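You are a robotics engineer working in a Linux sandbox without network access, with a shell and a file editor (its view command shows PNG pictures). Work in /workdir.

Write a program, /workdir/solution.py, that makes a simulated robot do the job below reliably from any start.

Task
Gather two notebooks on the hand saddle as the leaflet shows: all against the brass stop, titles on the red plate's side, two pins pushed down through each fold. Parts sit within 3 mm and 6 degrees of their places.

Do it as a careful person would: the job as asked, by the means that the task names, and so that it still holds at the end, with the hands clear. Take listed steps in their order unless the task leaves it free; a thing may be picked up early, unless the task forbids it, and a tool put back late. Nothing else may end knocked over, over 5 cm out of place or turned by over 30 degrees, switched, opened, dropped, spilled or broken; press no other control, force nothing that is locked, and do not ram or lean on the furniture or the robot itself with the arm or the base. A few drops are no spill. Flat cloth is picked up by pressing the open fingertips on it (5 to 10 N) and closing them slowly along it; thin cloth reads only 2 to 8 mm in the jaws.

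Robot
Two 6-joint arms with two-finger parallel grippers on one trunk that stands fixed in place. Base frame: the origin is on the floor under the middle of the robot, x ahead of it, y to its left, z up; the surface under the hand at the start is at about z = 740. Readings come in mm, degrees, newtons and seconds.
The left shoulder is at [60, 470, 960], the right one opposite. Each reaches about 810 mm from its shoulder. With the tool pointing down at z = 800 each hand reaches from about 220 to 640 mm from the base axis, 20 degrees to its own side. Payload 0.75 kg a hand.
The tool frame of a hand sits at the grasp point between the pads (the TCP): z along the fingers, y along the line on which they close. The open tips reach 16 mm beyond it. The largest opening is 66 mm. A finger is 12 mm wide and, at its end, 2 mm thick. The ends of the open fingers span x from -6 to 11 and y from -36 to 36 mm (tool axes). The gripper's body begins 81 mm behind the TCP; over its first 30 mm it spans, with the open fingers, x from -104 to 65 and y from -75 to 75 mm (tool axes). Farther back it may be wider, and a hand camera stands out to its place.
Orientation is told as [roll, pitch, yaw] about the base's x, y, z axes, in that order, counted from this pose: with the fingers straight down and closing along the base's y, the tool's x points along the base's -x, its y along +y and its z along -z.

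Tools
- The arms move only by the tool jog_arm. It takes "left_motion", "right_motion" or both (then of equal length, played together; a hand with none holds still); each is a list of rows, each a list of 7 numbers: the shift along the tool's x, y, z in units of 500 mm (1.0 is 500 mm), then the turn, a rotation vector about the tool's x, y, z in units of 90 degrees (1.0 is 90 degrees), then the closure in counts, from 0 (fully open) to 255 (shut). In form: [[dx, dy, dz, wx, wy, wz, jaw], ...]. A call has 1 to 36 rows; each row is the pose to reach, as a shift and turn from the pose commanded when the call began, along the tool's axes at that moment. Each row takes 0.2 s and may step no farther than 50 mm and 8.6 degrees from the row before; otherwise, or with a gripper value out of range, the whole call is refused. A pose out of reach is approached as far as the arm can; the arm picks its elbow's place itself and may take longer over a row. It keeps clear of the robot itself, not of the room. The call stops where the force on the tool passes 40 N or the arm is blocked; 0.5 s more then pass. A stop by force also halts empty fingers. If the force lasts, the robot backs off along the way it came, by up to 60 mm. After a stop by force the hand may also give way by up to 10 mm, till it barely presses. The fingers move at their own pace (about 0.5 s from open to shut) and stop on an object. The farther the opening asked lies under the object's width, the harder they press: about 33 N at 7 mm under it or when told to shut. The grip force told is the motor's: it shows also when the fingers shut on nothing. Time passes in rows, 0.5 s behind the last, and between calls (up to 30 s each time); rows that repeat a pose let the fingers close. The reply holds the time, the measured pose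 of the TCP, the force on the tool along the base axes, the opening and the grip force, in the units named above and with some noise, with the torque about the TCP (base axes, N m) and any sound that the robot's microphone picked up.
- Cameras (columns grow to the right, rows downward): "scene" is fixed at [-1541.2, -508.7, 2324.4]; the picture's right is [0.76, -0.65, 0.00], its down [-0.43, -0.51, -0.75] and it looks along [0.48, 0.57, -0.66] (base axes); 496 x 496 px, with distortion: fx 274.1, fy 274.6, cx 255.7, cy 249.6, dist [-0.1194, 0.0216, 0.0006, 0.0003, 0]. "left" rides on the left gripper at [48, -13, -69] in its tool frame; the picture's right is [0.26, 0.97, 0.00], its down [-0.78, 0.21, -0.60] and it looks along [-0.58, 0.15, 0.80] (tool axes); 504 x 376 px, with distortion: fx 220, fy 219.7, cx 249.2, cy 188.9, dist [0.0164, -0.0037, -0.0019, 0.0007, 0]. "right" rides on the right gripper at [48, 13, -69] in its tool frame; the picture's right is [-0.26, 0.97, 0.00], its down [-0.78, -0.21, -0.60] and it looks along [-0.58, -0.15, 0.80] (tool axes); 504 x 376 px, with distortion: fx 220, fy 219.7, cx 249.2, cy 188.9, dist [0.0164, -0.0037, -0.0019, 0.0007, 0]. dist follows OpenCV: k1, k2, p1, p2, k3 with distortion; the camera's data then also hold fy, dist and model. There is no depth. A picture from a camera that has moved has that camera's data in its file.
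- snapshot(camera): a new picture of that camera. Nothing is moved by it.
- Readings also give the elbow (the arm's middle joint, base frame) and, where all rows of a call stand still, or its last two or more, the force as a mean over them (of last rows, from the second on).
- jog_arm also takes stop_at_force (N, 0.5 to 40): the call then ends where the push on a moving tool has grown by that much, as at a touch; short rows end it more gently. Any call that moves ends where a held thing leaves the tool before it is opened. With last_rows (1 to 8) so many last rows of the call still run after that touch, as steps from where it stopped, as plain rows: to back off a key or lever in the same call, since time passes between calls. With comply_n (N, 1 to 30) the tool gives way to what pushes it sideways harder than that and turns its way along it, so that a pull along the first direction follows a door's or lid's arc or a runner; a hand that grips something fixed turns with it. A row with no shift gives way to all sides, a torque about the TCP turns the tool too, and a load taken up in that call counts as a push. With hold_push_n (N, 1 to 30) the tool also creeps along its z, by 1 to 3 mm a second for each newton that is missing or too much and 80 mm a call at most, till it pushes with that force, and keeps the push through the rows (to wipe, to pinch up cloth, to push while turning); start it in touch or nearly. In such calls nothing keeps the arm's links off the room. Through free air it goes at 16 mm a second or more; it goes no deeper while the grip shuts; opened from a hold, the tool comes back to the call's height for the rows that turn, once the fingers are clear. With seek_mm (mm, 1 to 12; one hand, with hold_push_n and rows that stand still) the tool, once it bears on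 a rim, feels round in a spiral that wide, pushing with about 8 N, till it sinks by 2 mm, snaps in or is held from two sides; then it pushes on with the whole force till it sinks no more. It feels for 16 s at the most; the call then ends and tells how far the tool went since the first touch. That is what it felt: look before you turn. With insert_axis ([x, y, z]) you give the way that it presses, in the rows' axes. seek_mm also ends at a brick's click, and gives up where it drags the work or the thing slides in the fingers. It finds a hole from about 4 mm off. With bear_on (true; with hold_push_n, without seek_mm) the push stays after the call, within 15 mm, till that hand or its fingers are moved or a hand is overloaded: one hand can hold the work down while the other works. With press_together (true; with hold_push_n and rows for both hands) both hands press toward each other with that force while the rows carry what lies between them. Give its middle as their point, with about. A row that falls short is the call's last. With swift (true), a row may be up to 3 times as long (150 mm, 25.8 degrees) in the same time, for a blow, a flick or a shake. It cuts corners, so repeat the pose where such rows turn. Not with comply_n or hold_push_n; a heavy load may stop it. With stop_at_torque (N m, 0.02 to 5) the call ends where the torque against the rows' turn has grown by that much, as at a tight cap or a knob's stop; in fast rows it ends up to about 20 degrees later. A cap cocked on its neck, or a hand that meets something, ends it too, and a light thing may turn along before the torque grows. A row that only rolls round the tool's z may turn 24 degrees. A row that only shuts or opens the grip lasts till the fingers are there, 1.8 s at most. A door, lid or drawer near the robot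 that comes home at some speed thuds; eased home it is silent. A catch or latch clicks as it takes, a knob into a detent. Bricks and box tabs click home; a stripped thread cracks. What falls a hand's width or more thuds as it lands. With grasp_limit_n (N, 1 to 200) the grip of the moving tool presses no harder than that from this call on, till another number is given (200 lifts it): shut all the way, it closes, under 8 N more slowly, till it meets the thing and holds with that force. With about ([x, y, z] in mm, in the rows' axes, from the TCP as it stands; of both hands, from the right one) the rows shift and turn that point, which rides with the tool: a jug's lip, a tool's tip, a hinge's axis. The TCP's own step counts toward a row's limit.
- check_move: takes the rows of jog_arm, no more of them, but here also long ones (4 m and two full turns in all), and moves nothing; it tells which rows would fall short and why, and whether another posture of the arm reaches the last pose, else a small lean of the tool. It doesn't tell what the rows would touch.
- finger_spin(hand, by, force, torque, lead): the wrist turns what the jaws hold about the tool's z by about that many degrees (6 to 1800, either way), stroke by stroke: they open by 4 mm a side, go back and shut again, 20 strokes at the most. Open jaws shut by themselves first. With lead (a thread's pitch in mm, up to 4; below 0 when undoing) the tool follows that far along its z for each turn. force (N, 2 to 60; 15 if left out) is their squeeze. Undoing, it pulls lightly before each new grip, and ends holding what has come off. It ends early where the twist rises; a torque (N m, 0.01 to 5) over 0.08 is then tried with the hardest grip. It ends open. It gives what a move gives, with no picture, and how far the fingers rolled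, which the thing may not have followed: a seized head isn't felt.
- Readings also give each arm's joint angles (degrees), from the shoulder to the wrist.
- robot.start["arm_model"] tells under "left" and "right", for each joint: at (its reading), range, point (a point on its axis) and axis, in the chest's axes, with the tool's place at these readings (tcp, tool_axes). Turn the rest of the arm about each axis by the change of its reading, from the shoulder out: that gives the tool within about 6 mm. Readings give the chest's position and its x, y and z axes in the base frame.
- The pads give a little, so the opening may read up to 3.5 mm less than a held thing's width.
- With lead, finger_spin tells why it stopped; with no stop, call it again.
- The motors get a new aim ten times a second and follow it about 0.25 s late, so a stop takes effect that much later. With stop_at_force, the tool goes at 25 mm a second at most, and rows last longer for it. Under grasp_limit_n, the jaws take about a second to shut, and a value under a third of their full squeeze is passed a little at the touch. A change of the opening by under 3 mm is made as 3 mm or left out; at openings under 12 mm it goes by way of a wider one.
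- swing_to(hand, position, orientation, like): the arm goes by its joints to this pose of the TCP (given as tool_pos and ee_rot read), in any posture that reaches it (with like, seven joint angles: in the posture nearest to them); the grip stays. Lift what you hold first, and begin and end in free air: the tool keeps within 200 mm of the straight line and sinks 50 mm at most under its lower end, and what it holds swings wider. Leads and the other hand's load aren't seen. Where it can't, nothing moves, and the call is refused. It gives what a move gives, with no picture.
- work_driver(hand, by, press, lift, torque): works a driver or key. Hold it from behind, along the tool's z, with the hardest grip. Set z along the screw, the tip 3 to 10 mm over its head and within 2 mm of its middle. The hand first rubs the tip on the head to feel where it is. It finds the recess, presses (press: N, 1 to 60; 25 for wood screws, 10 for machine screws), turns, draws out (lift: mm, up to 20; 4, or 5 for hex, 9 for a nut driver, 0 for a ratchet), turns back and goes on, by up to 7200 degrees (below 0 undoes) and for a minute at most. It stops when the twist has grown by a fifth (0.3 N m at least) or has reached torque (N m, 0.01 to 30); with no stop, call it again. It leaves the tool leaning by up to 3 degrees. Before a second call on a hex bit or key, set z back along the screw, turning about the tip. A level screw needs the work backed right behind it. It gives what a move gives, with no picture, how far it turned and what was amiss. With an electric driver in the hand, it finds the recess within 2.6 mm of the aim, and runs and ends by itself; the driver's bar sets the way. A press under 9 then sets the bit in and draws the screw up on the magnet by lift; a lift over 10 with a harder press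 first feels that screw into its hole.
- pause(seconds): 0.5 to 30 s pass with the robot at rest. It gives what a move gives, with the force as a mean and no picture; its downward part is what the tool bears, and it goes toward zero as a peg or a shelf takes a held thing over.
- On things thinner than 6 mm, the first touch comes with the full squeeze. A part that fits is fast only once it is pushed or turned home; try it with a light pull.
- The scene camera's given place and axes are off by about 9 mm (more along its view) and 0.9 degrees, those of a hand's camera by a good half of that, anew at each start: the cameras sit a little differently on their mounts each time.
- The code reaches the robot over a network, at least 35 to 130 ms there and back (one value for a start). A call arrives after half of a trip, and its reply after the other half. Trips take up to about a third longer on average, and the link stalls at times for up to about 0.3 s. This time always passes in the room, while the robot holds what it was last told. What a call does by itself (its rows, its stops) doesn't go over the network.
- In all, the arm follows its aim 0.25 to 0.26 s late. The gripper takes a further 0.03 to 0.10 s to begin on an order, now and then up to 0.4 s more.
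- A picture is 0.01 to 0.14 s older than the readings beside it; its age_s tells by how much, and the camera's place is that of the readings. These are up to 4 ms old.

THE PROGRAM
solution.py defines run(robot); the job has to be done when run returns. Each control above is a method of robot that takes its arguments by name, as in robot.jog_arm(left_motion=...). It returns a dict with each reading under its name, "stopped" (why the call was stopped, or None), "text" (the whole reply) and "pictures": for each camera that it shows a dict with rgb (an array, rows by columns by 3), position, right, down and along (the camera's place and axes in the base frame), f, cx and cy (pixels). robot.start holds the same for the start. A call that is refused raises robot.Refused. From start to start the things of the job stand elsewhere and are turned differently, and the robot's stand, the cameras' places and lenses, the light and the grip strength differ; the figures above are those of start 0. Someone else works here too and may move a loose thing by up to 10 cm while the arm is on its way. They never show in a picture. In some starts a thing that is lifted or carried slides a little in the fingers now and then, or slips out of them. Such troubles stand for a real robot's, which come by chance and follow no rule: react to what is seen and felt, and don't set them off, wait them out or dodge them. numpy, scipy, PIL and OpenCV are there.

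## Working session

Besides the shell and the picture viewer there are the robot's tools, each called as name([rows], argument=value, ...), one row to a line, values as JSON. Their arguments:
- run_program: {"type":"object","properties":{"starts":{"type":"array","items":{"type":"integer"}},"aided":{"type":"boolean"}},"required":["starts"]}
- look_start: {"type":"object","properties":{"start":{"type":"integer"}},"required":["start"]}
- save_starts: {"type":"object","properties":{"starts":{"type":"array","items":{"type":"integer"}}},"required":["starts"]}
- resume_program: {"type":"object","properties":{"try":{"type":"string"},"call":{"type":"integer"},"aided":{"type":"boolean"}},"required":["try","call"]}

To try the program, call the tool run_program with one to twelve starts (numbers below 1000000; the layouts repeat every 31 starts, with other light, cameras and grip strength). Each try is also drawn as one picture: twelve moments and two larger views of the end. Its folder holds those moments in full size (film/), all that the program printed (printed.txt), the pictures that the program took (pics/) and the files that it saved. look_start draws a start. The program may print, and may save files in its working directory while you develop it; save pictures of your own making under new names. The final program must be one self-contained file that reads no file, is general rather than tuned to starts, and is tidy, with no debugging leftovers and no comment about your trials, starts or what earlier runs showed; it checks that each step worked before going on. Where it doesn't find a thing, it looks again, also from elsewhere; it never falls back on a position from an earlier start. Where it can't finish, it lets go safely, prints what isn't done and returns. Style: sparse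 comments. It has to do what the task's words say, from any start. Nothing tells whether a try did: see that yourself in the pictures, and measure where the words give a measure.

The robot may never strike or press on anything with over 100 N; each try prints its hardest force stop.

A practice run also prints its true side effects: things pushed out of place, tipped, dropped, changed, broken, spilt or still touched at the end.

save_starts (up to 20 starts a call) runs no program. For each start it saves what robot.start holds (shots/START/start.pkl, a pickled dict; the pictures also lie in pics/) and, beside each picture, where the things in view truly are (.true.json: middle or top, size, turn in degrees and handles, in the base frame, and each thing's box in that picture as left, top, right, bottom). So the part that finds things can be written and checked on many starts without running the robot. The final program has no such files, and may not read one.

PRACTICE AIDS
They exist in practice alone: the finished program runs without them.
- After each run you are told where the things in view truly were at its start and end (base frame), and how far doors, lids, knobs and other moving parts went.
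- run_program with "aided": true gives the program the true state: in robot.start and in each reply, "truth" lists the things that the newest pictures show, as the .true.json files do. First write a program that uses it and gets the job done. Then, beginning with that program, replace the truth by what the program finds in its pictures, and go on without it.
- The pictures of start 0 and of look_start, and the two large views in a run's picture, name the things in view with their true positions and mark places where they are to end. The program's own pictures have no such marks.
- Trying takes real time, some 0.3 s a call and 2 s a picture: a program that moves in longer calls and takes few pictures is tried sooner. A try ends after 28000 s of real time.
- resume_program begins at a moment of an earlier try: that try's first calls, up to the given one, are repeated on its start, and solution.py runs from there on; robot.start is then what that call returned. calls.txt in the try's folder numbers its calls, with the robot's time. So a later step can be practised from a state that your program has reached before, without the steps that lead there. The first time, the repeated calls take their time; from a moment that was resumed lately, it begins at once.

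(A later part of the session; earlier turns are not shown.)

```bash
cd /workdir; ls; ls runs | tail -20; wc -l src/*.py; cat dev/s.sh; cat dev/n.sh; cat dev/build.py
```

```text
dev
pics
runs
shots
solution.py
src
src_v3
src_v4
src_v5
start0
stats.py
028_start4
028_start5
029_start17
029_start2
029_start3
029_start4
029_start5
029_start9
030_start2
030_start5
031_start2
031_start4
032_start4
033_start0
034_start10
034_start11
034_start2
034_start3
034_start4
034_start6
  291 src/a_geom.py
  624 src/b_vision.py
  256 src/c_motion.py
  170 src/d_plan.py
  563 src/e_job.py
 1904 total
#!/bin/bash
# one-line-per-event digest: s.sh run [from to]
dev/n.sh $1 ${2:-0} ${3:-99999} 400 | sed -E 's/ (section|cover)//; s/True //; s/across-0 //; s/ off-?[0-9] / /; s/along/a/; s/across/c/; s/cam//' | awk '
/ pinch /{printf "%s ", $4; next}
/ slid /{printf "~%s ", $3; next}
/ASTRAY|REFUSED|Error/{printf "%s ", $0; next}
/ lifted /{printf ">%s ", $3; next}
/ plan /{printf "\n%s ", substr($0,1,70); next}
/TROUBLE/{sub(/TROUBLE (the )?/,""); printf "!!%s ", $0; next}
/STOPPED/{printf "%s%s ", $1, ($0~/left the tool/?"LEFT":"STOP"); next}
/ survey /{printf "%sSV ", $1; next}
/ MISS/{printf "MISS "; next}
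/ left /{match($0,/est\[[^]]*\]/); e=substr($0,RSTART,RLENGTH); match($0,/true\[[^]]*\]/); printf "%s%s ", e, substr($0,RSTART,RLENGTH); next}
/ odd /{o++; next}
END{print "odd",o}'
#!/bin/bash
# compact notes: n.sh run from to
awk -F'[][]' -v a=${2:-0} -v b=${3:-99999} '{k=$2+0} k>=a&&k<=b' runs/$1/notes.txt | sed -E 's/\[ +/[/g; s/ +/ /g; s/([0-9])\.0([] ])/\1\2/g' | cut -c1-${4:-160}
# python3 dev/build.py [log.pkl N] [extra.py]: dev build; python3 dev/build.py final: clean build
import sys,glob,re,os
def source(): return ''.join(open(f).read() for f in sorted(glob.glob('/workdir/src/*.py')))
def dev(replay=None,extra=''): return source()+extra+open('/workdir/dev/tail.py').read()+f"REPLAY={replay!r}\n"
if __name__=='__main__':
    a=sys.argv[1:]
    if a==['final']: s=re.sub(r'(?m)^ *(note|check)\(.*\n','',source())
    else:
        extra=open(a.pop()).read() if a and a[-1].endswith('.py') else ''
        s=dev((os.path.abspath(a[0]),int(a[1])) if a else None,extra)
    open('/workdir/solution.py','w').write(s); compile(s,'s','exec')
```

```bash
cd /workdir; cat src/a_geom.py src/c_motion.py
```

```text
"""Gathers two notebooks on the hand saddle and pins them through their folds.

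Lengths are in mm and angles in degrees. The hand cameras fit edge models of the
things; one filter keeps their poses together with the errors of both arms.
"""
import copy
from collections import namedtuple

import cv2
import numpy as np
from scipy.ndimage import gaussian_filter1d
from scipy.optimize import least_squares, linear_sum_assignment
from scipy.spatial import ConvexHull
from scipy.spatial.transform import Rotation

HANDS = ("left", "right")
SIDE = {"left": 1, "right": -1}
TABLE_Z, BOARD_Z = 740.0, 752.0
UPPER_ARM, FOREARM, HAND_LENGTH = np.array([59.55, 0, 300]), 300.0, 199.75
TIP = np.array([3.2, 0, 16])
OPEN = 66.0
REACH = 598.0
JOINT_LOW, JOINT_HIGH = np.array([-175, -104, 2, -175, 0, -175]), np.array([175, 70, 178, 175, 126, 175])

FOLDS = ("section", "cover")
FOLD_LENGTH, FOLD_HEIGHT, FOLD_HOLE = 140.0, 86.0, 35.0
RIDGE_Z, STOP_HALF = 122.4, 4.0
PIN_LENGTH, PIN_HEAD, SHAFT_RADIUS, BLOCK_Z = 60.0, 16.0, 1.2, 774.0
SLOPE = np.tan(np.radians(20))


class Trouble(Exception):
    """A step did not work and may be tried again."""


class Impasse(Exception):
    """The job cannot go on."""


def expect(condition, trouble):
    if not condition:
        raise Trouble(trouble)


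# ---------------------------------------------------------------- geometry

def pose(rot=np.eye(3), pos=(0, 0, 0)):
    m = np.eye(4)
    m[:3, :3], m[:3, 3] = rot, pos
    return m


def shift(x=0.0, y=0.0, z=0.0):
    return pose(pos=(x, y, z))


def turn(axis, angle):
    c, s = np.cos(np.radians(angle)), np.sin(np.radians(angle))
    i, j = (axis + 1) % 3, (axis + 2) % 3
    m = np.eye(4)
    m[i, i], m[i, j], m[j, i], m[j, j] = c, -s, s, c
    return m


def twist(v):
    return pose(Rotation.from_rotvec(v[:3], degrees=True).as_matrix(), v[3:])


def untwist(m):
    return np.r_[Rotation.from_matrix(m[:3, :3]).as_rotvec(degrees=True), m[:3, 3]]


def inv(m):
    return pose(m[:3, :3].T, -m[:3, :3].T @ m[:3, 3])


def apply(m, points):
    return np.asarray(points, float) @ m[:3, :3].T + m[:3, 3]


def blend(a, b, t):
    step = untwist(inv(a) @ b)
    return a @ twist(step * t)


def unit(v):
    return v / np.maximum(np.linalg.norm(v, axis=-1, keepdims=True), 1e-9)


def heading(m):
    return np.degrees(np.arctan2(m[1, 0], m[0, 0]))


def standing(x, y, yaw, z=BOARD_Z):
    return shift(x, y, z) @ turn(2, yaw)


def grid(*axes):
    return np.stack(np.meshgrid(*axes, indexing="ij"), -1).reshape(-1, len(axes)).astype(float)


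DOWN = turn(1, 180)


def pointing(pos, yaw, lean=0.0):
    """Tool pose, fingers down; a positive lean takes the wrist to the camera's side."""
    return shift(*pos) @ turn(2, yaw) @ DOWN @ turn(1, -lean)


def shoulder(hand):
    return np.array([60.0, 470.0 * SIDE[hand], 960.0])


def links(hand, q):
    s = -SIDE[hand]
    upper = shift(*shoulder(hand)) @ turn(2, s * q[0]) @ turn(1, q[1])
    elbow = upper @ shift(*UPPER_ARM) @ turn(1, q[2])
    wrist = elbow @ shift(z=FOREARM) @ turn(2, s * q[3]) @ turn(1, q[4])
    return upper, elbow, wrist, wrist @ turn(2, s * q[5]) @ shift(z=HAND_LENGTH)


def forward(hand, q):
    return links(hand, q)[3]


def wrist_offset(hand, m):
    return m[..., :3, 3] - HAND_LENGTH * m[..., :3, 2] - shoulder(hand)


def stretch(hand, m):
    return np.linalg.norm(wrist_offset(hand, m), axis=-1)


def joints(hand, m):
    """Joint angles, elbow up, for one tool pose or a stack of them."""
    s, w = -SIDE[hand], wrist_offset(hand, m)
    upper, crank = np.linalg.norm(UPPER_ARM), np.arctan2(UPPER_ARM[0], UPPER_ARM[2])
    bend = np.arccos(np.clip(((w * w).sum(-1) - upper ** 2 - FOREARM ** 2) / (2 * upper * FOREARM), -1, 1))
    lift = (np.arctan2(np.hypot(w[..., 0], w[..., 1]), w[..., 2])
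            - np.arctan2(FOREARM * np.sin(bend), upper + FOREARM * np.cos(bend)))
    pan = np.arctan2(w[..., 1], w[..., 0])
    r = np.swapaxes(Rotation.from_euler("ZY", np.stack([pan, lift + bend], -1)).as_matrix(), -1, -2) @ m[..., :3, :3]
    return np.degrees(np.stack([s * pan, lift - crank, bend + crank, s * np.arctan2(r[..., 1, 2], r[..., 0, 2]),
                                np.arccos(np.clip(r[..., 2, 2], -1, 1)), s * np.arctan2(r[..., 2, 1], -r[..., 2, 0])], -1))


def within_reach(hand, m, limit=REACH + 2):
    """The pose, leant about its TCP toward the shoulder as far as is needed to reach it."""
    for _ in range(8):
        excess = stretch(hand, m) - limit
        if excess < 0.05:
            break
        axis = np.cross(m[:3, 2], unit(wrist_offset(hand, m)))
        angle = min(excess / HAND_LENGTH / max(np.linalg.norm(axis), 0.2), 0.3)
        m = pose(Rotation.from_rotvec(unit(axis) * angle).as_matrix() @ m[:3, :3], m[:3, 3])
    return m


def gravity_load(hand, q):
    """Rough weight torque (N m) on each joint."""
    upper, elbow, wrist, tool = links(hand, q)
    masses = [(8.0, upper[:3, 3] / 2 + elbow[:3, 3] / 2), (7.4, elbow[:3, 3] * 0.45 + wrist[:3, 3] * 0.55),
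              (7.4, tool[:3, 3] - 120 * tool[:3, 2])]
    load = np.zeros(6)
    for k, (j, link) in enumerate(((1, upper), (2, elbow), (4, wrist))):
        arm = sum(weight * (at - link[:3, 3]) for weight, at in masses[k:])
        load[j] = (arm[0] * link[1, 1] - arm[1] * link[0, 1]) / 1000
    return load


def read_pose(reply, hand):
    rot = Rotation.from_euler("xyz", reply[hand + "_ee_rot"], degrees=True).as_matrix()
    return pose(rot, reply[hand + "_tool_pos"]) @ DOWN


def camera_pose(picture):
    u, _, vt = np.linalg.svd(np.array([picture["right"], picture["down"], picture["along"]], float).T)
    return pose(u @ vt, picture["position"])


def climb(score, mean, spread, rounds=8, count=600):
    """Cross-entropy search for the arguments with the highest score."""
    rng = np.random.default_rng(0)
    mean, spread = np.array(mean, float), np.array(spread, float)
    best, top, floor = mean, -np.inf, spread * 0.03
    for _ in range(rounds):
        tries = mean + rng.normal(size=(count, len(mean))) * spread
        tries[0] = best
        scores = score(tries)
        order = np.argsort(-scores)
        best, top = tries[order[0]], scores[order[0]]
        elite = tries[order[:max(8, count // 30)]]
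        mean, spread = elite[:len(elite) // 2].mean(0), 0.8 * elite.std(0) + 0.15 * spread + floor
    return best, top


# ---------------------------------------------------------------- shapes

class Shape:
    """Edges with the normals of their two faces, the triangles that hide things, and convex hulls."""

    def __init__(self, *prisms):
        self.edges, self.face_a, self.face_b, self.crease, self.triangles = (
            np.concatenate(part) for part in zip(*prisms))
        self.hulls = [hull(part[0].reshape(-1, 3)) for part in prisms]


def hull(points):
    """Rows of normal and offset, so that the largest product with a point is about its distance."""
    normals = np.unique(np.r_[ConvexHull(points).equations[:, :3], np.eye(3), -np.eye(3)].round(5), axis=0)
    return np.c_[normals, -(points @ normals.T).max(0)]


def prism(profile, x0, x1, place=np.eye(4), creases=(True, True), caps=True):
    a = np.array(profile, float)
    b, n = np.roll(a, -1, 0), len(a)
    normal = unit(np.c_[np.zeros(n), (b - a)[:, 1], -(b - a)[:, 0]]) @ place[:3, :3].T
    along = np.tile(place[:3, 0], (n, 1))
    a0, a1, b0, b1 = (apply(place, np.c_[np.full(n, x), p]) for p in (a, b) for x in (x0, x1))
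    edges = np.concatenate([np.stack(pair, 1) for pair in ((a0, a1), (a0, b0), (a1, b1))])
    triangles = [np.stack((a0, a1, b1), 1), np.stack((a0, b1, b0), 1)]
    if caps:
        triangles += [np.array([(p[0], p[i], p[i + 1]) for i in range(1, n - 1)]) for p in (a0, a1)]
    return (edges, np.r_[normal, normal, normal], np.r_[np.roll(normal, 1, 0), -along, along],
            np.repeat(creases, (n, 2 * n)), np.concatenate(triangles))


def mirrored(half):
    return list(half) + [(-y, z) for y, z in half[::-1] if y]


def fold_shape(foot, card):
    outline = mirrored([(foot - card * 0.94, 0), (foot, card * 0.34), (1.41, 85.0), (0.83, 85.75), (0, FOLD_HEIGHT)])
    return Shape(prism(outline + [(0, 84.4)], -FOLD_LENGTH / 2, FOLD_LENGTH / 2, creases=(False, False), caps=False))


def ring(radius, count=16):
    angles = np.arange(count) * 2 * np.pi / count
    return np.c_[np.cos(angles), np.sin(angles)] * radius


SHAPES = {
    "board": Shape(prism(mirrored([(160, -12), (160, 0)]), -420, 420)),
    "saddle": Shape(prism(mirrored([(54.6, 0), (54.6, 12.6)]), -164.4, 164.4),
                    prism(mirrored([(40.7, 12.6), (1.3, RIDGE_Z)]), -154.8, 154.8),
                    prism(mirrored([(52.5, 12.6), (7.1, 144)]), -3.7, 3.7)),
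    "section": fold_shape(32.4, 1.2),
    "cover": fold_shape(32.0, 0.9),
    "pin": Shape(prism(ring(6.4), -PIN_HEAD + 0.15, -0.15, turn(1, -90), creases=(False, False))),
}
TABLE = np.array([(0, 0, 1, -TABLE_Z)])
LEAFLET = hull(grid((-230, 230), (235, 420), (-12, 280)))
PIN_BLOCK = hull(grid((-12, 12), (-12, 12), (-PIN_LENGTH, -38)))


def hidden(eye, points, triangles):
    rays, a = points - eye, triangles[:, 0]
    e1, e2, s = triangles[:, 1] - a, triangles[:, 2] - a, eye - a
    det = -rays @ np.cross(e1, e2).T
    det[np.abs(det) < 1e-9] = 1e-9
    q = np.cross(s, e1)
    u, v, t = rays @ np.cross(e2, s).T / det, rays @ q.T / det, (e2 * q).sum(1) / det
    ahead = (1 - t) * np.linalg.norm(rays, axis=1)[:, None] > 1.0
    return ((u >= 0) & (v >= 0) & (u + v <= 1) & (t > 0) & ahead).any(1)


def finger_hulls(opening):
    """Convex pieces of both fingers, in the tool's frame."""
    blade = [(-1.7, 0, 16), (8.1, 0, 16), (8.1, 2.5, 16), (-1.7, 2.5, 16),
             (-24, 5.8, -45), (20.5, 5.8, -45), (20.5, 28.5, -45), (-24, 28.5, -45)]
    root = [(-19, 4.5, -30), (17.5, 4.5, -30), (17.5, 22, -30), (10, 38, -42), (0, 45, -52),
            (-30, 6, -70), (22, 6, -70), (20, 52, -70), (-30, 52, -70)]
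    return [(np.array(piece, float) + (0, opening / 2 - 0.2, 0)) * (1, s, 1) for s in (1, -1) for piece in (blade, root)]


BODY_BOXES = [grid(*spans) for spans in (((-32, 32), (-75, 75), (-111, -72)), ((-104, 65), (-32, 32), (-125, -81)),
                                         ((34, 66), (-32, 32), (-81, -58)), ((-42, 42), (-42, 42), (-235, -125)))]


def finger_outline(opening):
    """Points on the outline of both fingertips, their tangents and a point inside the finger."""
    y = opening / 2 - 0.2
    lines = [((-1.7, y, 16), (-14.65, y + 3.5, -19), 12), ((-1.7, y, 16), (8.1, y, 16), 5),
             ((8.1, y + 2.33, 16), (13.1, y + 13.1, -9), 12)]
    rows = []
    for s in (1, -1):
        for a, b, count in lines:
            a, b = np.multiply(a, (1, s, 1)), np.multiply(b, (1, s, 1))
            rows += [(a + t * (b - a), unit(b - a), (3, s * (y + 2), 2)) for t in np.linspace(0.15, 0.85, count)]
    return [np.array(column, float) for column in zip(*rows)]


# ---------------------------------------------------------------- moving

def box_points(corners):
    low, high = corners.min(0), corners.max(0)
    points = grid(*[np.linspace(a, b, int(np.ceil((b - a) / 24)) + 1) for a, b in zip(low, high)])
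    return points[((points == low) | (points == high)).any(1)]


BODY = np.concatenate([box_points(box) for box in BODY_BOXES])
HAND_HULLS = [hull(box) for box in BODY_BOXES] + [hull(np.concatenate(finger_hulls(36)))]
FOREARM_HULL = hull(grid((-45, 45), (-45, 45), (-40, FOREARM)))
ASTRAY = np.array([9, 9, 9, 35, 35, 35])
PIN_AXIS = grid([0], [0], np.linspace(-PIN_LENGTH, 0, 5))
FOLD_RIM = np.concatenate([leaf_points(np.linspace(-70, 70, 8), (0, 43, 86)), leaf_points((-70, 70), (21, 65))])


def finger_points(opening):
    pieces = finger_hulls(opening)
    blades = [piece[:4] + t * (piece[4:] - piece[:4]) for piece in pieces[::2] for t in np.linspace(0, 1, 9)]
    return np.concatenate(blades + pieces[1::2])


def arm_points(hand, tool):
    """Points along the forearm's underside."""
    _, elbow, wrist, _ = links(hand, joints(hand, tool))
    return np.linspace(elbow[:3, 3], wrist[:3, 3], 8) - (0, 0, 40)


def arm_solids(hand, tool):
    return [(tool, h) for h in HAND_HULLS] + [(links(hand, joints(hand, tool))[1], FOREARM_HULL)]


class Obstacles:
    def __init__(self, solids):
        planes = [np.c_[h[:, :3] @ m[:3, :3].T, h[:, 3] - h[:, :3] @ m[:3, :3].T @ m[:3, 3]] for m, h in solids]
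        self.starts = np.cumsum([0] + [len(p) for p in planes[:-1]])
        self.planes = np.concatenate(planes)

    def distance(self, points):
        return np.maximum.reduceat(points @ self.planes[:, :3].T + self.planes[:, 3], self.starts, 1).min()


def sweep(hand, start, goal):
    """Poses on an arc about the shoulder, with the tool turning about the vertical the way that its wrist allows."""
    centre = shoulder(hand) * (1, 1, 0)
    a, b = (np.array([np.hypot(*p[:2]), np.arctan2(p[1], p[0]), p[2]]) for p in (start[:3, 3] - centre, goal[:3, 3] - centre))
    change = goal[:3, :3] @ start[:3, :3].T
    yaw = np.degrees(np.arctan2(change[1, 0] - change[0, 1], change[0, 0] + change[1, 1]))
    options = []
    for whole in (yaw, yaw - np.copysign(360, yaw)):
        rest = Rotation.from_matrix(turn(2, -whole)[:3, :3] @ change).as_rotvec()
        count = int(max(np.linalg.norm(goal[:3, 3] - start[:3, 3]) / 15, abs(whole) / 4, np.linalg.norm(rest) * 20)) + 2
        path = []
        for t in np.linspace(0, 1, count):
            radius, angle, z = a + t * (b - a)
            rot = turn(2, t * whole)[:3, :3] @ Rotation.from_rotvec(t * rest).as_matrix() @ start[:3, :3]
            path.append(within_reach(hand, pose(rot, centre + (radius * np.cos(angle), radius * np.sin(angle), z))))
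        q = joints(hand, np.array(path))
        options.append((max(np.abs(np.diff(q, axis=0)).max(), 12) + 100 * (q > JOINT_HIGH).any(), abs(whole), path))
    if min(option[0] for option in options) < 20:
        return min(options, key=lambda option: option[:2])[2]
    ends = joints(hand, np.array([within_reach(hand, start), within_reach(hand, goal)]))
    return [forward(hand, q) for q in np.linspace(*ends, int(np.abs(ends[1] - ends[0]).max() / 3) + 2)]


def line(start, goal):
    step = untwist(inv(start) @ goal)
    count = int(max(np.linalg.norm(step[3:]) / 8, np.linalg.norm(step[:3]) / 3)) + 2
    return [blend(start, goal, t) for t in np.linspace(0, 1, count)]


def raised(m, height):
    return shift(z=height) @ m


class Arm:
    """One arm. Its joints rest within a band of friction round their command, so commands lead by that much."""

    SAG = np.array([0, 0.16, 0.14, 0, 0.3, 0])
    BAND, BAND_LOAD = np.array([0.19, 0.1, 0.18, 0.18, 0.3, 0.18]), np.array([0, 0.11, 0.035, 0, 0, 0])

    def __init__(self, robot, scene, hand):
        self.robot, self.scene, self.hand = robot, scene, hand
        self.nominal_mount = inv(read_pose(robot.start, hand)) @ camera_pose(robot.start["pictures"][hand])
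        self.command, self.bias, self.jaw, self.held = None, np.zeros(6), 0, None
        self.read(robot.start)

    def read(self, reply):
        self.reply = reply
        for hand in HANDS:
            self.scene.readings[hand] = joints(hand, read_pose(reply, hand))
            self.scene.openings[hand] = reply[hand + "_opening"]
        return reply

    @property
    def q(self):
        return self.scene.readings[self.hand]

    @property
    def tool(self):
        return self.scene.tool(self.hand)

    @property
    def opening(self):
        return self.scene.openings[self.hand]

    @property
    def holds(self):
        return self.jaw == 255 and self.opening > 1.6

    @property
    def force(self):
        return np.array(self.reply[self.hand + "_wrist_force"])

    def friction(self, q):
        """Middle and half width of the band in which reading minus command lies."""
        load = gravity_load(self.hand, q)
        return self.SAG * load + self.bias, self.BAND + self.BAND_LOAD * np.abs(load)

    def snap(self):
        picture = self.robot.snapshot(camera=self.hand)["pictures"][self.hand]
        self.scene.readings[self.hand] = joints(self.hand, camera_pose(picture) @ inv(self.nominal_mount))
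        view = View(self.hand, picture, dict(self.scene.readings), dict(self.scene.openings))
        if self.hand in self.scene.mounts:
            view.mask_fingers(self.scene.mounts[self.hand])
        return view

    def swing(self, m):
        angles = Rotation.from_matrix((m @ inv(DOWN))[:3, :3]).as_euler("xyz", degrees=True)
        q = joints(self.hand, m)
        self.read(self.robot.swing_to(hand=self.hand, position=m[:3, 3].tolist(), orientation=angles.tolist(),
                                      like=np.insert(q, 2, 0).tolist()))
        self.command = q

    def play(self, commands, **options):
        """Sends joint commands as rows; tells whether they all ran."""
        poses, last = [], self.command
        for q in commands:
            step = untwist(inv(forward(self.hand, last)) @ forward(self.hand, q))
            count = int(max(np.linalg.norm(step[:3]) / 8, np.linalg.norm(step[3:]) / 46)) + 1
            poses += list(np.linspace(last, q, count + 1)[1:])
            last = q
        for first in range(0, len(poses), 36):
            back, part = inv(forward(self.hand, self.command)), poses[first:first + 36]
            steps = [untwist(back @ forward(self.hand, q)) for q in part]
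            rows = [(s[3:] / 500).tolist() + (s[:3] / 90).tolist() + [self.jaw] for s in steps]
            self.read(self.robot.jog_arm(**{self.hand + "_motion": rows}, **options))
            self.command = part[-1]
            if self.reply["stopped"]:
                self.command = self.q - self.friction(self.q)[0]
                return False
            if np.abs(untwist(inv(forward(self.hand, self.q)) @ forward(self.hand, self.command)) / ASTRAY).max() > 1:
                note("ASTRAY", self.q, self.command)
                self.swing(raised(forward(self.hand, self.q), 10))
                return False
        return True

    def follow(self, path, speed=1.0, free=True, **options):
        """Moves through true tool poses; speed 1 is about 130 mm or 33 degrees a second."""
        track = np.array([self.q] + [self.scene.joints_for(self.hand, within_reach(self.hand, m)) for m in path[1:]])
        steps = [untwist(inv(a) @ b) for a, b in zip(path, path[1:])]
        run = np.r_[0, np.cumsum([max(np.linalg.norm(s[3:]) / 26, np.linalg.norm(s[:3]) / 6.5) + 1e-6 for s in steps])]
        count = int(run[-1] / speed) + 2
        ease = np.linspace(0, 1, count + 1)
        ease -= np.sin(2 * np.pi * ease) / (2 * np.pi) * min(0.6, 3 / count)
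        track = np.array([np.interp(ease * run[-1], run, column) for column in track.T]).T
        way, mark, commands = np.zeros(6), self.q.copy(), []
        middle, band = self.friction(self.q)
        lead = np.clip((self.command - self.q + middle) / band, -1, 1)
        for q in track[1:]:
            moved = np.abs(q - mark) > 0.06
            way[moved] = lead[moved] = np.sign(q - mark)[moved]
            mark[moved] = q[moved]
            middle, band = self.friction(q)
            commands.append(q - middle + band * lead)
        before = self.q
        if not self.play(commands + commands[-1:], **options):
            return False
        if free and stretch(self.hand, path[-1]) < 590:
            self.bias += np.where((np.abs(self.q - before) > 1) & (way != 0), 0.25 * (self.q - track[-1]), 0)
        return True

    def go(self, goal, speed=1.0, **options):
        return self.follow(line(self.tool, goal), speed, **options)

    def step(self, change, moved):
        """Turns the joints by small angles and leaves the command in the middle of their friction."""
        target = self.q + change
        middle, band = self.friction(target)
        done = self.play([target - middle + band * np.sign(change)] * 3 + [target - middle])
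        self.bias += np.where(moved & done, 0.2 * np.clip(self.q - target, -0.4, 0.4), 0)
        return done

    def trim(self, goal, point=TIP, tolerance=(1.0, 1.0, 2.5), tries=4, axes=np.eye(3)):
        """Small joint steps that bring a point of the tool to its goal, within a tolerance along each of the axes."""
        scale = np.r_[1.6 / np.array(tolerance), np.full(3, 0.6)]

        def error(m):
            return scale * np.r_[axes @ apply(m, point),
                                 Rotation.from_matrix(m[:3, :3] @ goal[:3, :3].T).as_rotvec(degrees=True)]

        for _ in range(tries):
            tool = self.tool
            miss = axes @ (apply(goal, point) - apply(tool, point))
            if np.linalg.norm(miss[:2] / tolerance[:2]) < 1 and abs(miss[2]) < tolerance[2]:
                break
            jac = np.array([error(self.scene.tool(self.hand, self.q + d * 0.01)) - error(tool) for d in np.eye(6)]).T * 100
            wanted, used = error(goal) - error(tool), np.array([1, abs(miss[2]) > max(3.3, tolerance[2]), 1, 1, 1, 1], float)
            for _ in range(2):
                change = used * np.linalg.solve((jac * used).T @ (jac * used) + np.eye(6), (jac * used).T @ wanted)
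                used *= np.abs(change) > 0.04
            if not self.step(change * used, np.arange(6) != 1):
                break

    def sink_axes(self, place):
        """Rows of axes at a place; turning the shoulder alone moves a point there along the third."""
        out = unit(place - shoulder(self.hand))
        across = unit(np.cross((0, 0, 1), out))
        return np.array([out, across, np.cross(out, across)])

    def sink(self, depth):
        """Lowers the tool by the shoulder alone, the steadiest way to go straight down at the shoulder's height."""
        lever = np.linalg.norm((self.tool[:3, 3] - shoulder(self.hand))[:2])
        middle, band = self.friction(self.q)
        command = self.q - middle
        command[1] += band[1] + np.degrees(depth / lever)
        return self.play([command] * 2)

    def open_to(self, opening):
        """Sets the opening for the next move."""
        self.jaw = int(round(255 * (1 - opening / OPEN)))

    def grip(self, opening, force=None):
        self.open_to(opening)
        self.play([self.command] * (7 if force else 3), **({"grasp_limit_n": force} if force else {}))

    def points(self):
        """The hand and what it holds, in the tool's frame."""
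        parts = [BODY, finger_points(self.opening)]
        if self.held:
            parts.append(apply(self.held.local, PIN_AXIS if self.held.kind == "pin" else FOLD_RIM))
        return np.concatenate(parts)

    def travel(self, goal, speed=1.0):
        """Up, over and down to the goal, as low as is safe."""
        start, points = self.tool, self.points()
        other = HANDS[self.hand == "left"]
        obstacles = Obstacles(self.scene.solids([self.held]) + arm_solids(other, self.scene.tool(other)))
        for height in range(860, 1101, 20):
            ends = [raised(m, max(height - m[2, 3], 0)) for m in (start, goal)]
            over = sweep(self.hand, *ends)
            if all(obstacles.distance(np.r_[apply(m, points), arm_points(self.hand, m)]) > 28 for m in over):
                break
        expect(self.follow(line(start, ends[0])[:-1] + over + line(ends[1], goal)[1:], speed),
               f"the {self.hand} arm was stopped on its way")
```

```bash
cd /workdir; cat src/d_plan.py
```

```text
# ---------------------------------------------------------------- choosing grasps

PINCH_DEPTH, FOLD_OPENING = 3.0, 36.0
Plan = namedtuple("Plan", "cost hand grasp goal tool")
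NO_PLAN = Plan(np.inf, None, None, None, None)


def strain(hand, tools, margin=0):
    """How awkward each tool pose is; infinite where the arm cannot take it."""
    q, reach = joints(hand, tools), stretch(hand, tools) + margin
    room = np.minimum(q - JOINT_LOW, JOINT_HIGH - q).min(-1)
    cost = (np.maximum(reach - 575, 0) / 16) ** 2 + (np.maximum(20 - room, 0) / 10) ** 2
    return np.where((reach < REACH) & (room > 6), cost, np.inf)


def ridge_grasps(acrosses, offsets, scales, swivels):
    """Tool poses in a fold's frame, as it is taken and as it is then held, and what speaks against each.

    The fingers lean along the ridge, so that one corner of each meets the spine.
    """
    rows = grid(np.arange(20, 61, 5), acrosses, offsets, (1, -1), (1, -1))
    poses = [[shift(offset, 0, FOLD_HEIGHT - PINCH_DEPTH) @ turn(0, across * share) @ turn(1, along * way)
              @ turn(2, 90 - 90 * side) @ DOWN @ shift(*-TIP + (4.9 * side * way, 0, 0))
              for along, across, offset, way, side in rows] for share in (1, not swivels)]
    return *np.array(poses), (((rows[:, :3] - (28, 0, 0)) / scales) ** 2).sum(1)


PINCHES = ridge_grasps(np.arange(-12, 13, 4), (-5, 0, 5), (22, 5, 3), True)
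DRAGS = ridge_grasps(np.arange(-16, 17, 4), (-60, -48, -20, 0, 20, 48, 60), (22, 6, 40), False)


def clearance(hand, tool, opening, obstacles, others):
    """Least room round the hand: the body to everything, the fingers to all but what they work on."""
    body = np.r_[apply(tool, BODY), arm_points(hand, tool)]
    return min(obstacles.distance(body) - 4, others.distance(apply(tool, finger_points(opening))))


def crowding(room):
    return np.inf if room < 5 else (max(18 - room, 0) / 7) ** 2


def plan_carry(scene, fold, start, goals, grasps=PINCHES, bound=30.0):
    """The cheapest way to take a fold from start to one of the goals, which are pairs of cost and pose."""
    takes, holds, costs = grasps
    saddle = scene.things[1]
    rest = Obstacles(scene.solids([fold]))
    beside = Obstacles([solid for solid in scene.solids([fold] + [t for t in scene.things if t.parent is saddle])
                        if solid[1] is not saddle.shape.hulls[1]])
    own = Obstacles([(np.eye(4), fold.shape.hulls[0])])
    options = []
    for hand in HANDS:
        pick = costs + strain(hand, start @ takes)
        usable = np.flatnonzero(pick < bound)
        for extra, goal in goals if len(usable) else ():
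            cost = pick[usable] + extra + strain(hand, goal @ holds[usable])
            if goal[2, 3] > BOARD_Z + 20:
                stop = apply(inv(goal), scene.frame(saddle)[:3, 3])
                cost += 1.2 * (holds[usable, 0, 0] * stop[0] < 0)
            options += [Plan(c, hand, takes[k], goal, goal @ holds[k]) for c, k in zip(cost, usable) if c < bound]
    best = NO_PLAN
    for plan in sorted(options, key=lambda option: option.cost)[:2500]:
        cost = plan.cost
        if cost >= best.cost:
            break
        cost += crowding(own.distance(apply(plan.grasp, BODY)) + 2)
        for tool in (start @ plan.grasp, plan.tool):
            if cost < best.cost:
                cost += crowding(clearance(plan.hand, tool, FOLD_OPENING, rest, beside))
        if cost < best.cost:
            best = plan._replace(cost=cost)
    return best


def plan_relay(scene, fold, goals):
    """As plan_carry, but to a free place on the board from which the fold can reach a goal."""
    start, board = scene.frame(fold), scene.frame(scene.things[0])
    rest = Obstacles([solid for solid in scene.solids([fold, scene.things[0]]) if solid[1] is not TABLE])
    takes, poses, costs = PINCHES
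    picks = {hand: costs + strain(hand, start @ takes) for hand in HANDS}
    ends = {hand: costs + np.min([extra + strain(hand, goal @ poses) for extra, goal in goals], 0) for hand in HANDS}

    def guess(table, place):
        likely = {hand: np.argsort(table[hand])[:120] for hand in HANDS if np.isfinite(table[hand]).any()}
        return min([(table[hand][k] + strain(hand, place @ poses[k])).min() for hand, k in likely.items()], default=np.inf)

    places = []
    for x, y, yaw in grid(np.arange(-240, 241, 30), np.arange(-120, 121, 10), np.arange(0, 180, 22.5)):
        place = board @ standing(x, y, yaw, 0)
        rim = apply(place, FOLD_RIM)
        if (np.abs(apply(inv(board), rim)[:, :2]) > (412, 152)).any():
            continue
        room = rest.distance(rim)
        for place in (place, place @ turn(2, 180)) if room > 7 else ():
            places.append((guess(picks, place) + guess(ends, place) + (max(45 - room, 0) / 18) ** 2, place))
    best = NO_PLAN
    for cost, place in sorted(places, key=lambda item: item[0])[:24]:
        if cost < best.cost:
            first = plan_carry(scene, fold, start, [(0, place)])
            cost = first.cost + (plan_carry(scene, fold, place, goals).cost if first.hand else 0)
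            best = first._replace(cost=cost) if cost < best.cost else best
    return best


PIN_OPENING = 30.0
PIN_GRIP_DEPTH = 12.0


def pin_grasp(azimuth, lean):
    """Tool pose in a pin's frame; the wrist leans toward the azimuth, the camera below it."""
    return shift(z=-PIN_GRIP_DEPTH) @ turn(2, azimuth + 180) @ DOWN @ turn(1, -lean) @ shift(*-TIP)


PIN_LEANS, AZIMUTHS = np.arange(10, 86, 5), np.arange(0, 360, 10)
PIN_GRASPS = np.array([[pin_grasp(azimuth, lean) for azimuth in AZIMUTHS] for lean in PIN_LEANS])


def best_pin_grasp(scene, hand, pin, place, row, rise, margin):
    """Cost and tool pose for holding a pin at this place, and up to rise above it, with one of the leans."""
    tools, rest = place @ PIN_GRASPS[row], Obstacles(scene.solids([pin]))
    beside = Obstacles(scene.solids([pin] + [t for t in scene.things if t.kind in FOLDS and t.parent]))
    costs = np.maximum(strain(hand, tools, margin), strain(hand, raised(tools, rise), margin))
    costs = costs + stretch(hand, tools) / 60 - min(stretch(hand, tools)) / 60
    best = (np.inf, None)
    for k in np.argsort(costs):
        if costs[k] >= best[0]:
            break
        room = clearance(hand, raised(tools[k], 3 * (place[2, 2] < 0.5)), PIN_OPENING, rest, beside) + 3
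        best = min(best, (costs[k] + crowding(room), tools[k]), key=lambda option: option[0])
    return best


def pin_frame(scene, pin):
    """A pin's pose; one that stands in its block counts as upright."""
    return scene.frame(pin) if pin.stray else shift(*scene.frame(pin)[:3, 3])


def plan_pin(scene, pins, seat):
    """The cheapest cost, hand, pin, lean and tool poses for taking it and for pushing it into the seat."""
    best = (np.inf, None, None, None, None, None)
    for hand in HANDS:
        for row, lean in enumerate(PIN_LEANS):
            cost, push = best_pin_grasp(scene, hand, None, seat, row, 50, 12)
            cost += ((lean - 20) / 20) ** 2
            for pin in pins if cost < best[0] else ():
                more, take = best_pin_grasp(scene, hand, pin, pin_frame(scene, pin), row, 25, 0)
                if cost + more < best[0]:
                    best = (cost + more, hand, pin, row, take, push)
    return best


def viewpoint(scene, hand, target, wish, distance, solids=()):
    """A free tool pose whose camera sees the target, from about the direction that wish rates lowest."""
    rows = grid(np.arange(0, 360, 15), (12, 24, 38, 52, 66, 80, 89), (0.85, 1, 1.25, 1.6, 2), np.arange(0, 360, 30))
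    aim = Rotation.from_euler("ZYZ", np.c_[rows[:, 0], 270 - rows[:, 1], rows[:, 3]], degrees=True).as_matrix()
    toward = -aim[:, :, 2]
    cameras = np.tile(np.eye(4), (len(rows), 1, 1))
    cameras[:, :3, :3], cameras[:, :3, 3] = aim @ turn(0, -10)[:3, :3], target + toward * rows[:, 2:3] * distance
    tools = cameras @ inv(scene.mounts[hand])
    costs = wish(toward) + strain(hand, tools) + (np.log(rows[:, 2]) / 0.3) ** 2
    costs += np.linalg.norm(joints(hand, tools) - scene.readings[hand], axis=1) / 120 + 1.5 * (tools[:, 2, 2] > -0.35)
    obstacles = Obstacles(scene.solids() + list(solids))
    screens, points = Obstacles(list(solids)) if solids else None, np.r_[BODY, finger_points(OPEN)]
    for k in np.argsort(costs)[:min(np.isfinite(costs).sum(), 1500)]:
        if obstacles.distance(np.r_[apply(tools[k], points), arm_points(hand, tools[k])]) < 32:
            continue
        if screens and screens.distance(np.linspace(cameras[k, :3, 3], target, 15)[:-2]) < 6:
            continue
        return tools[k]
    return None
```

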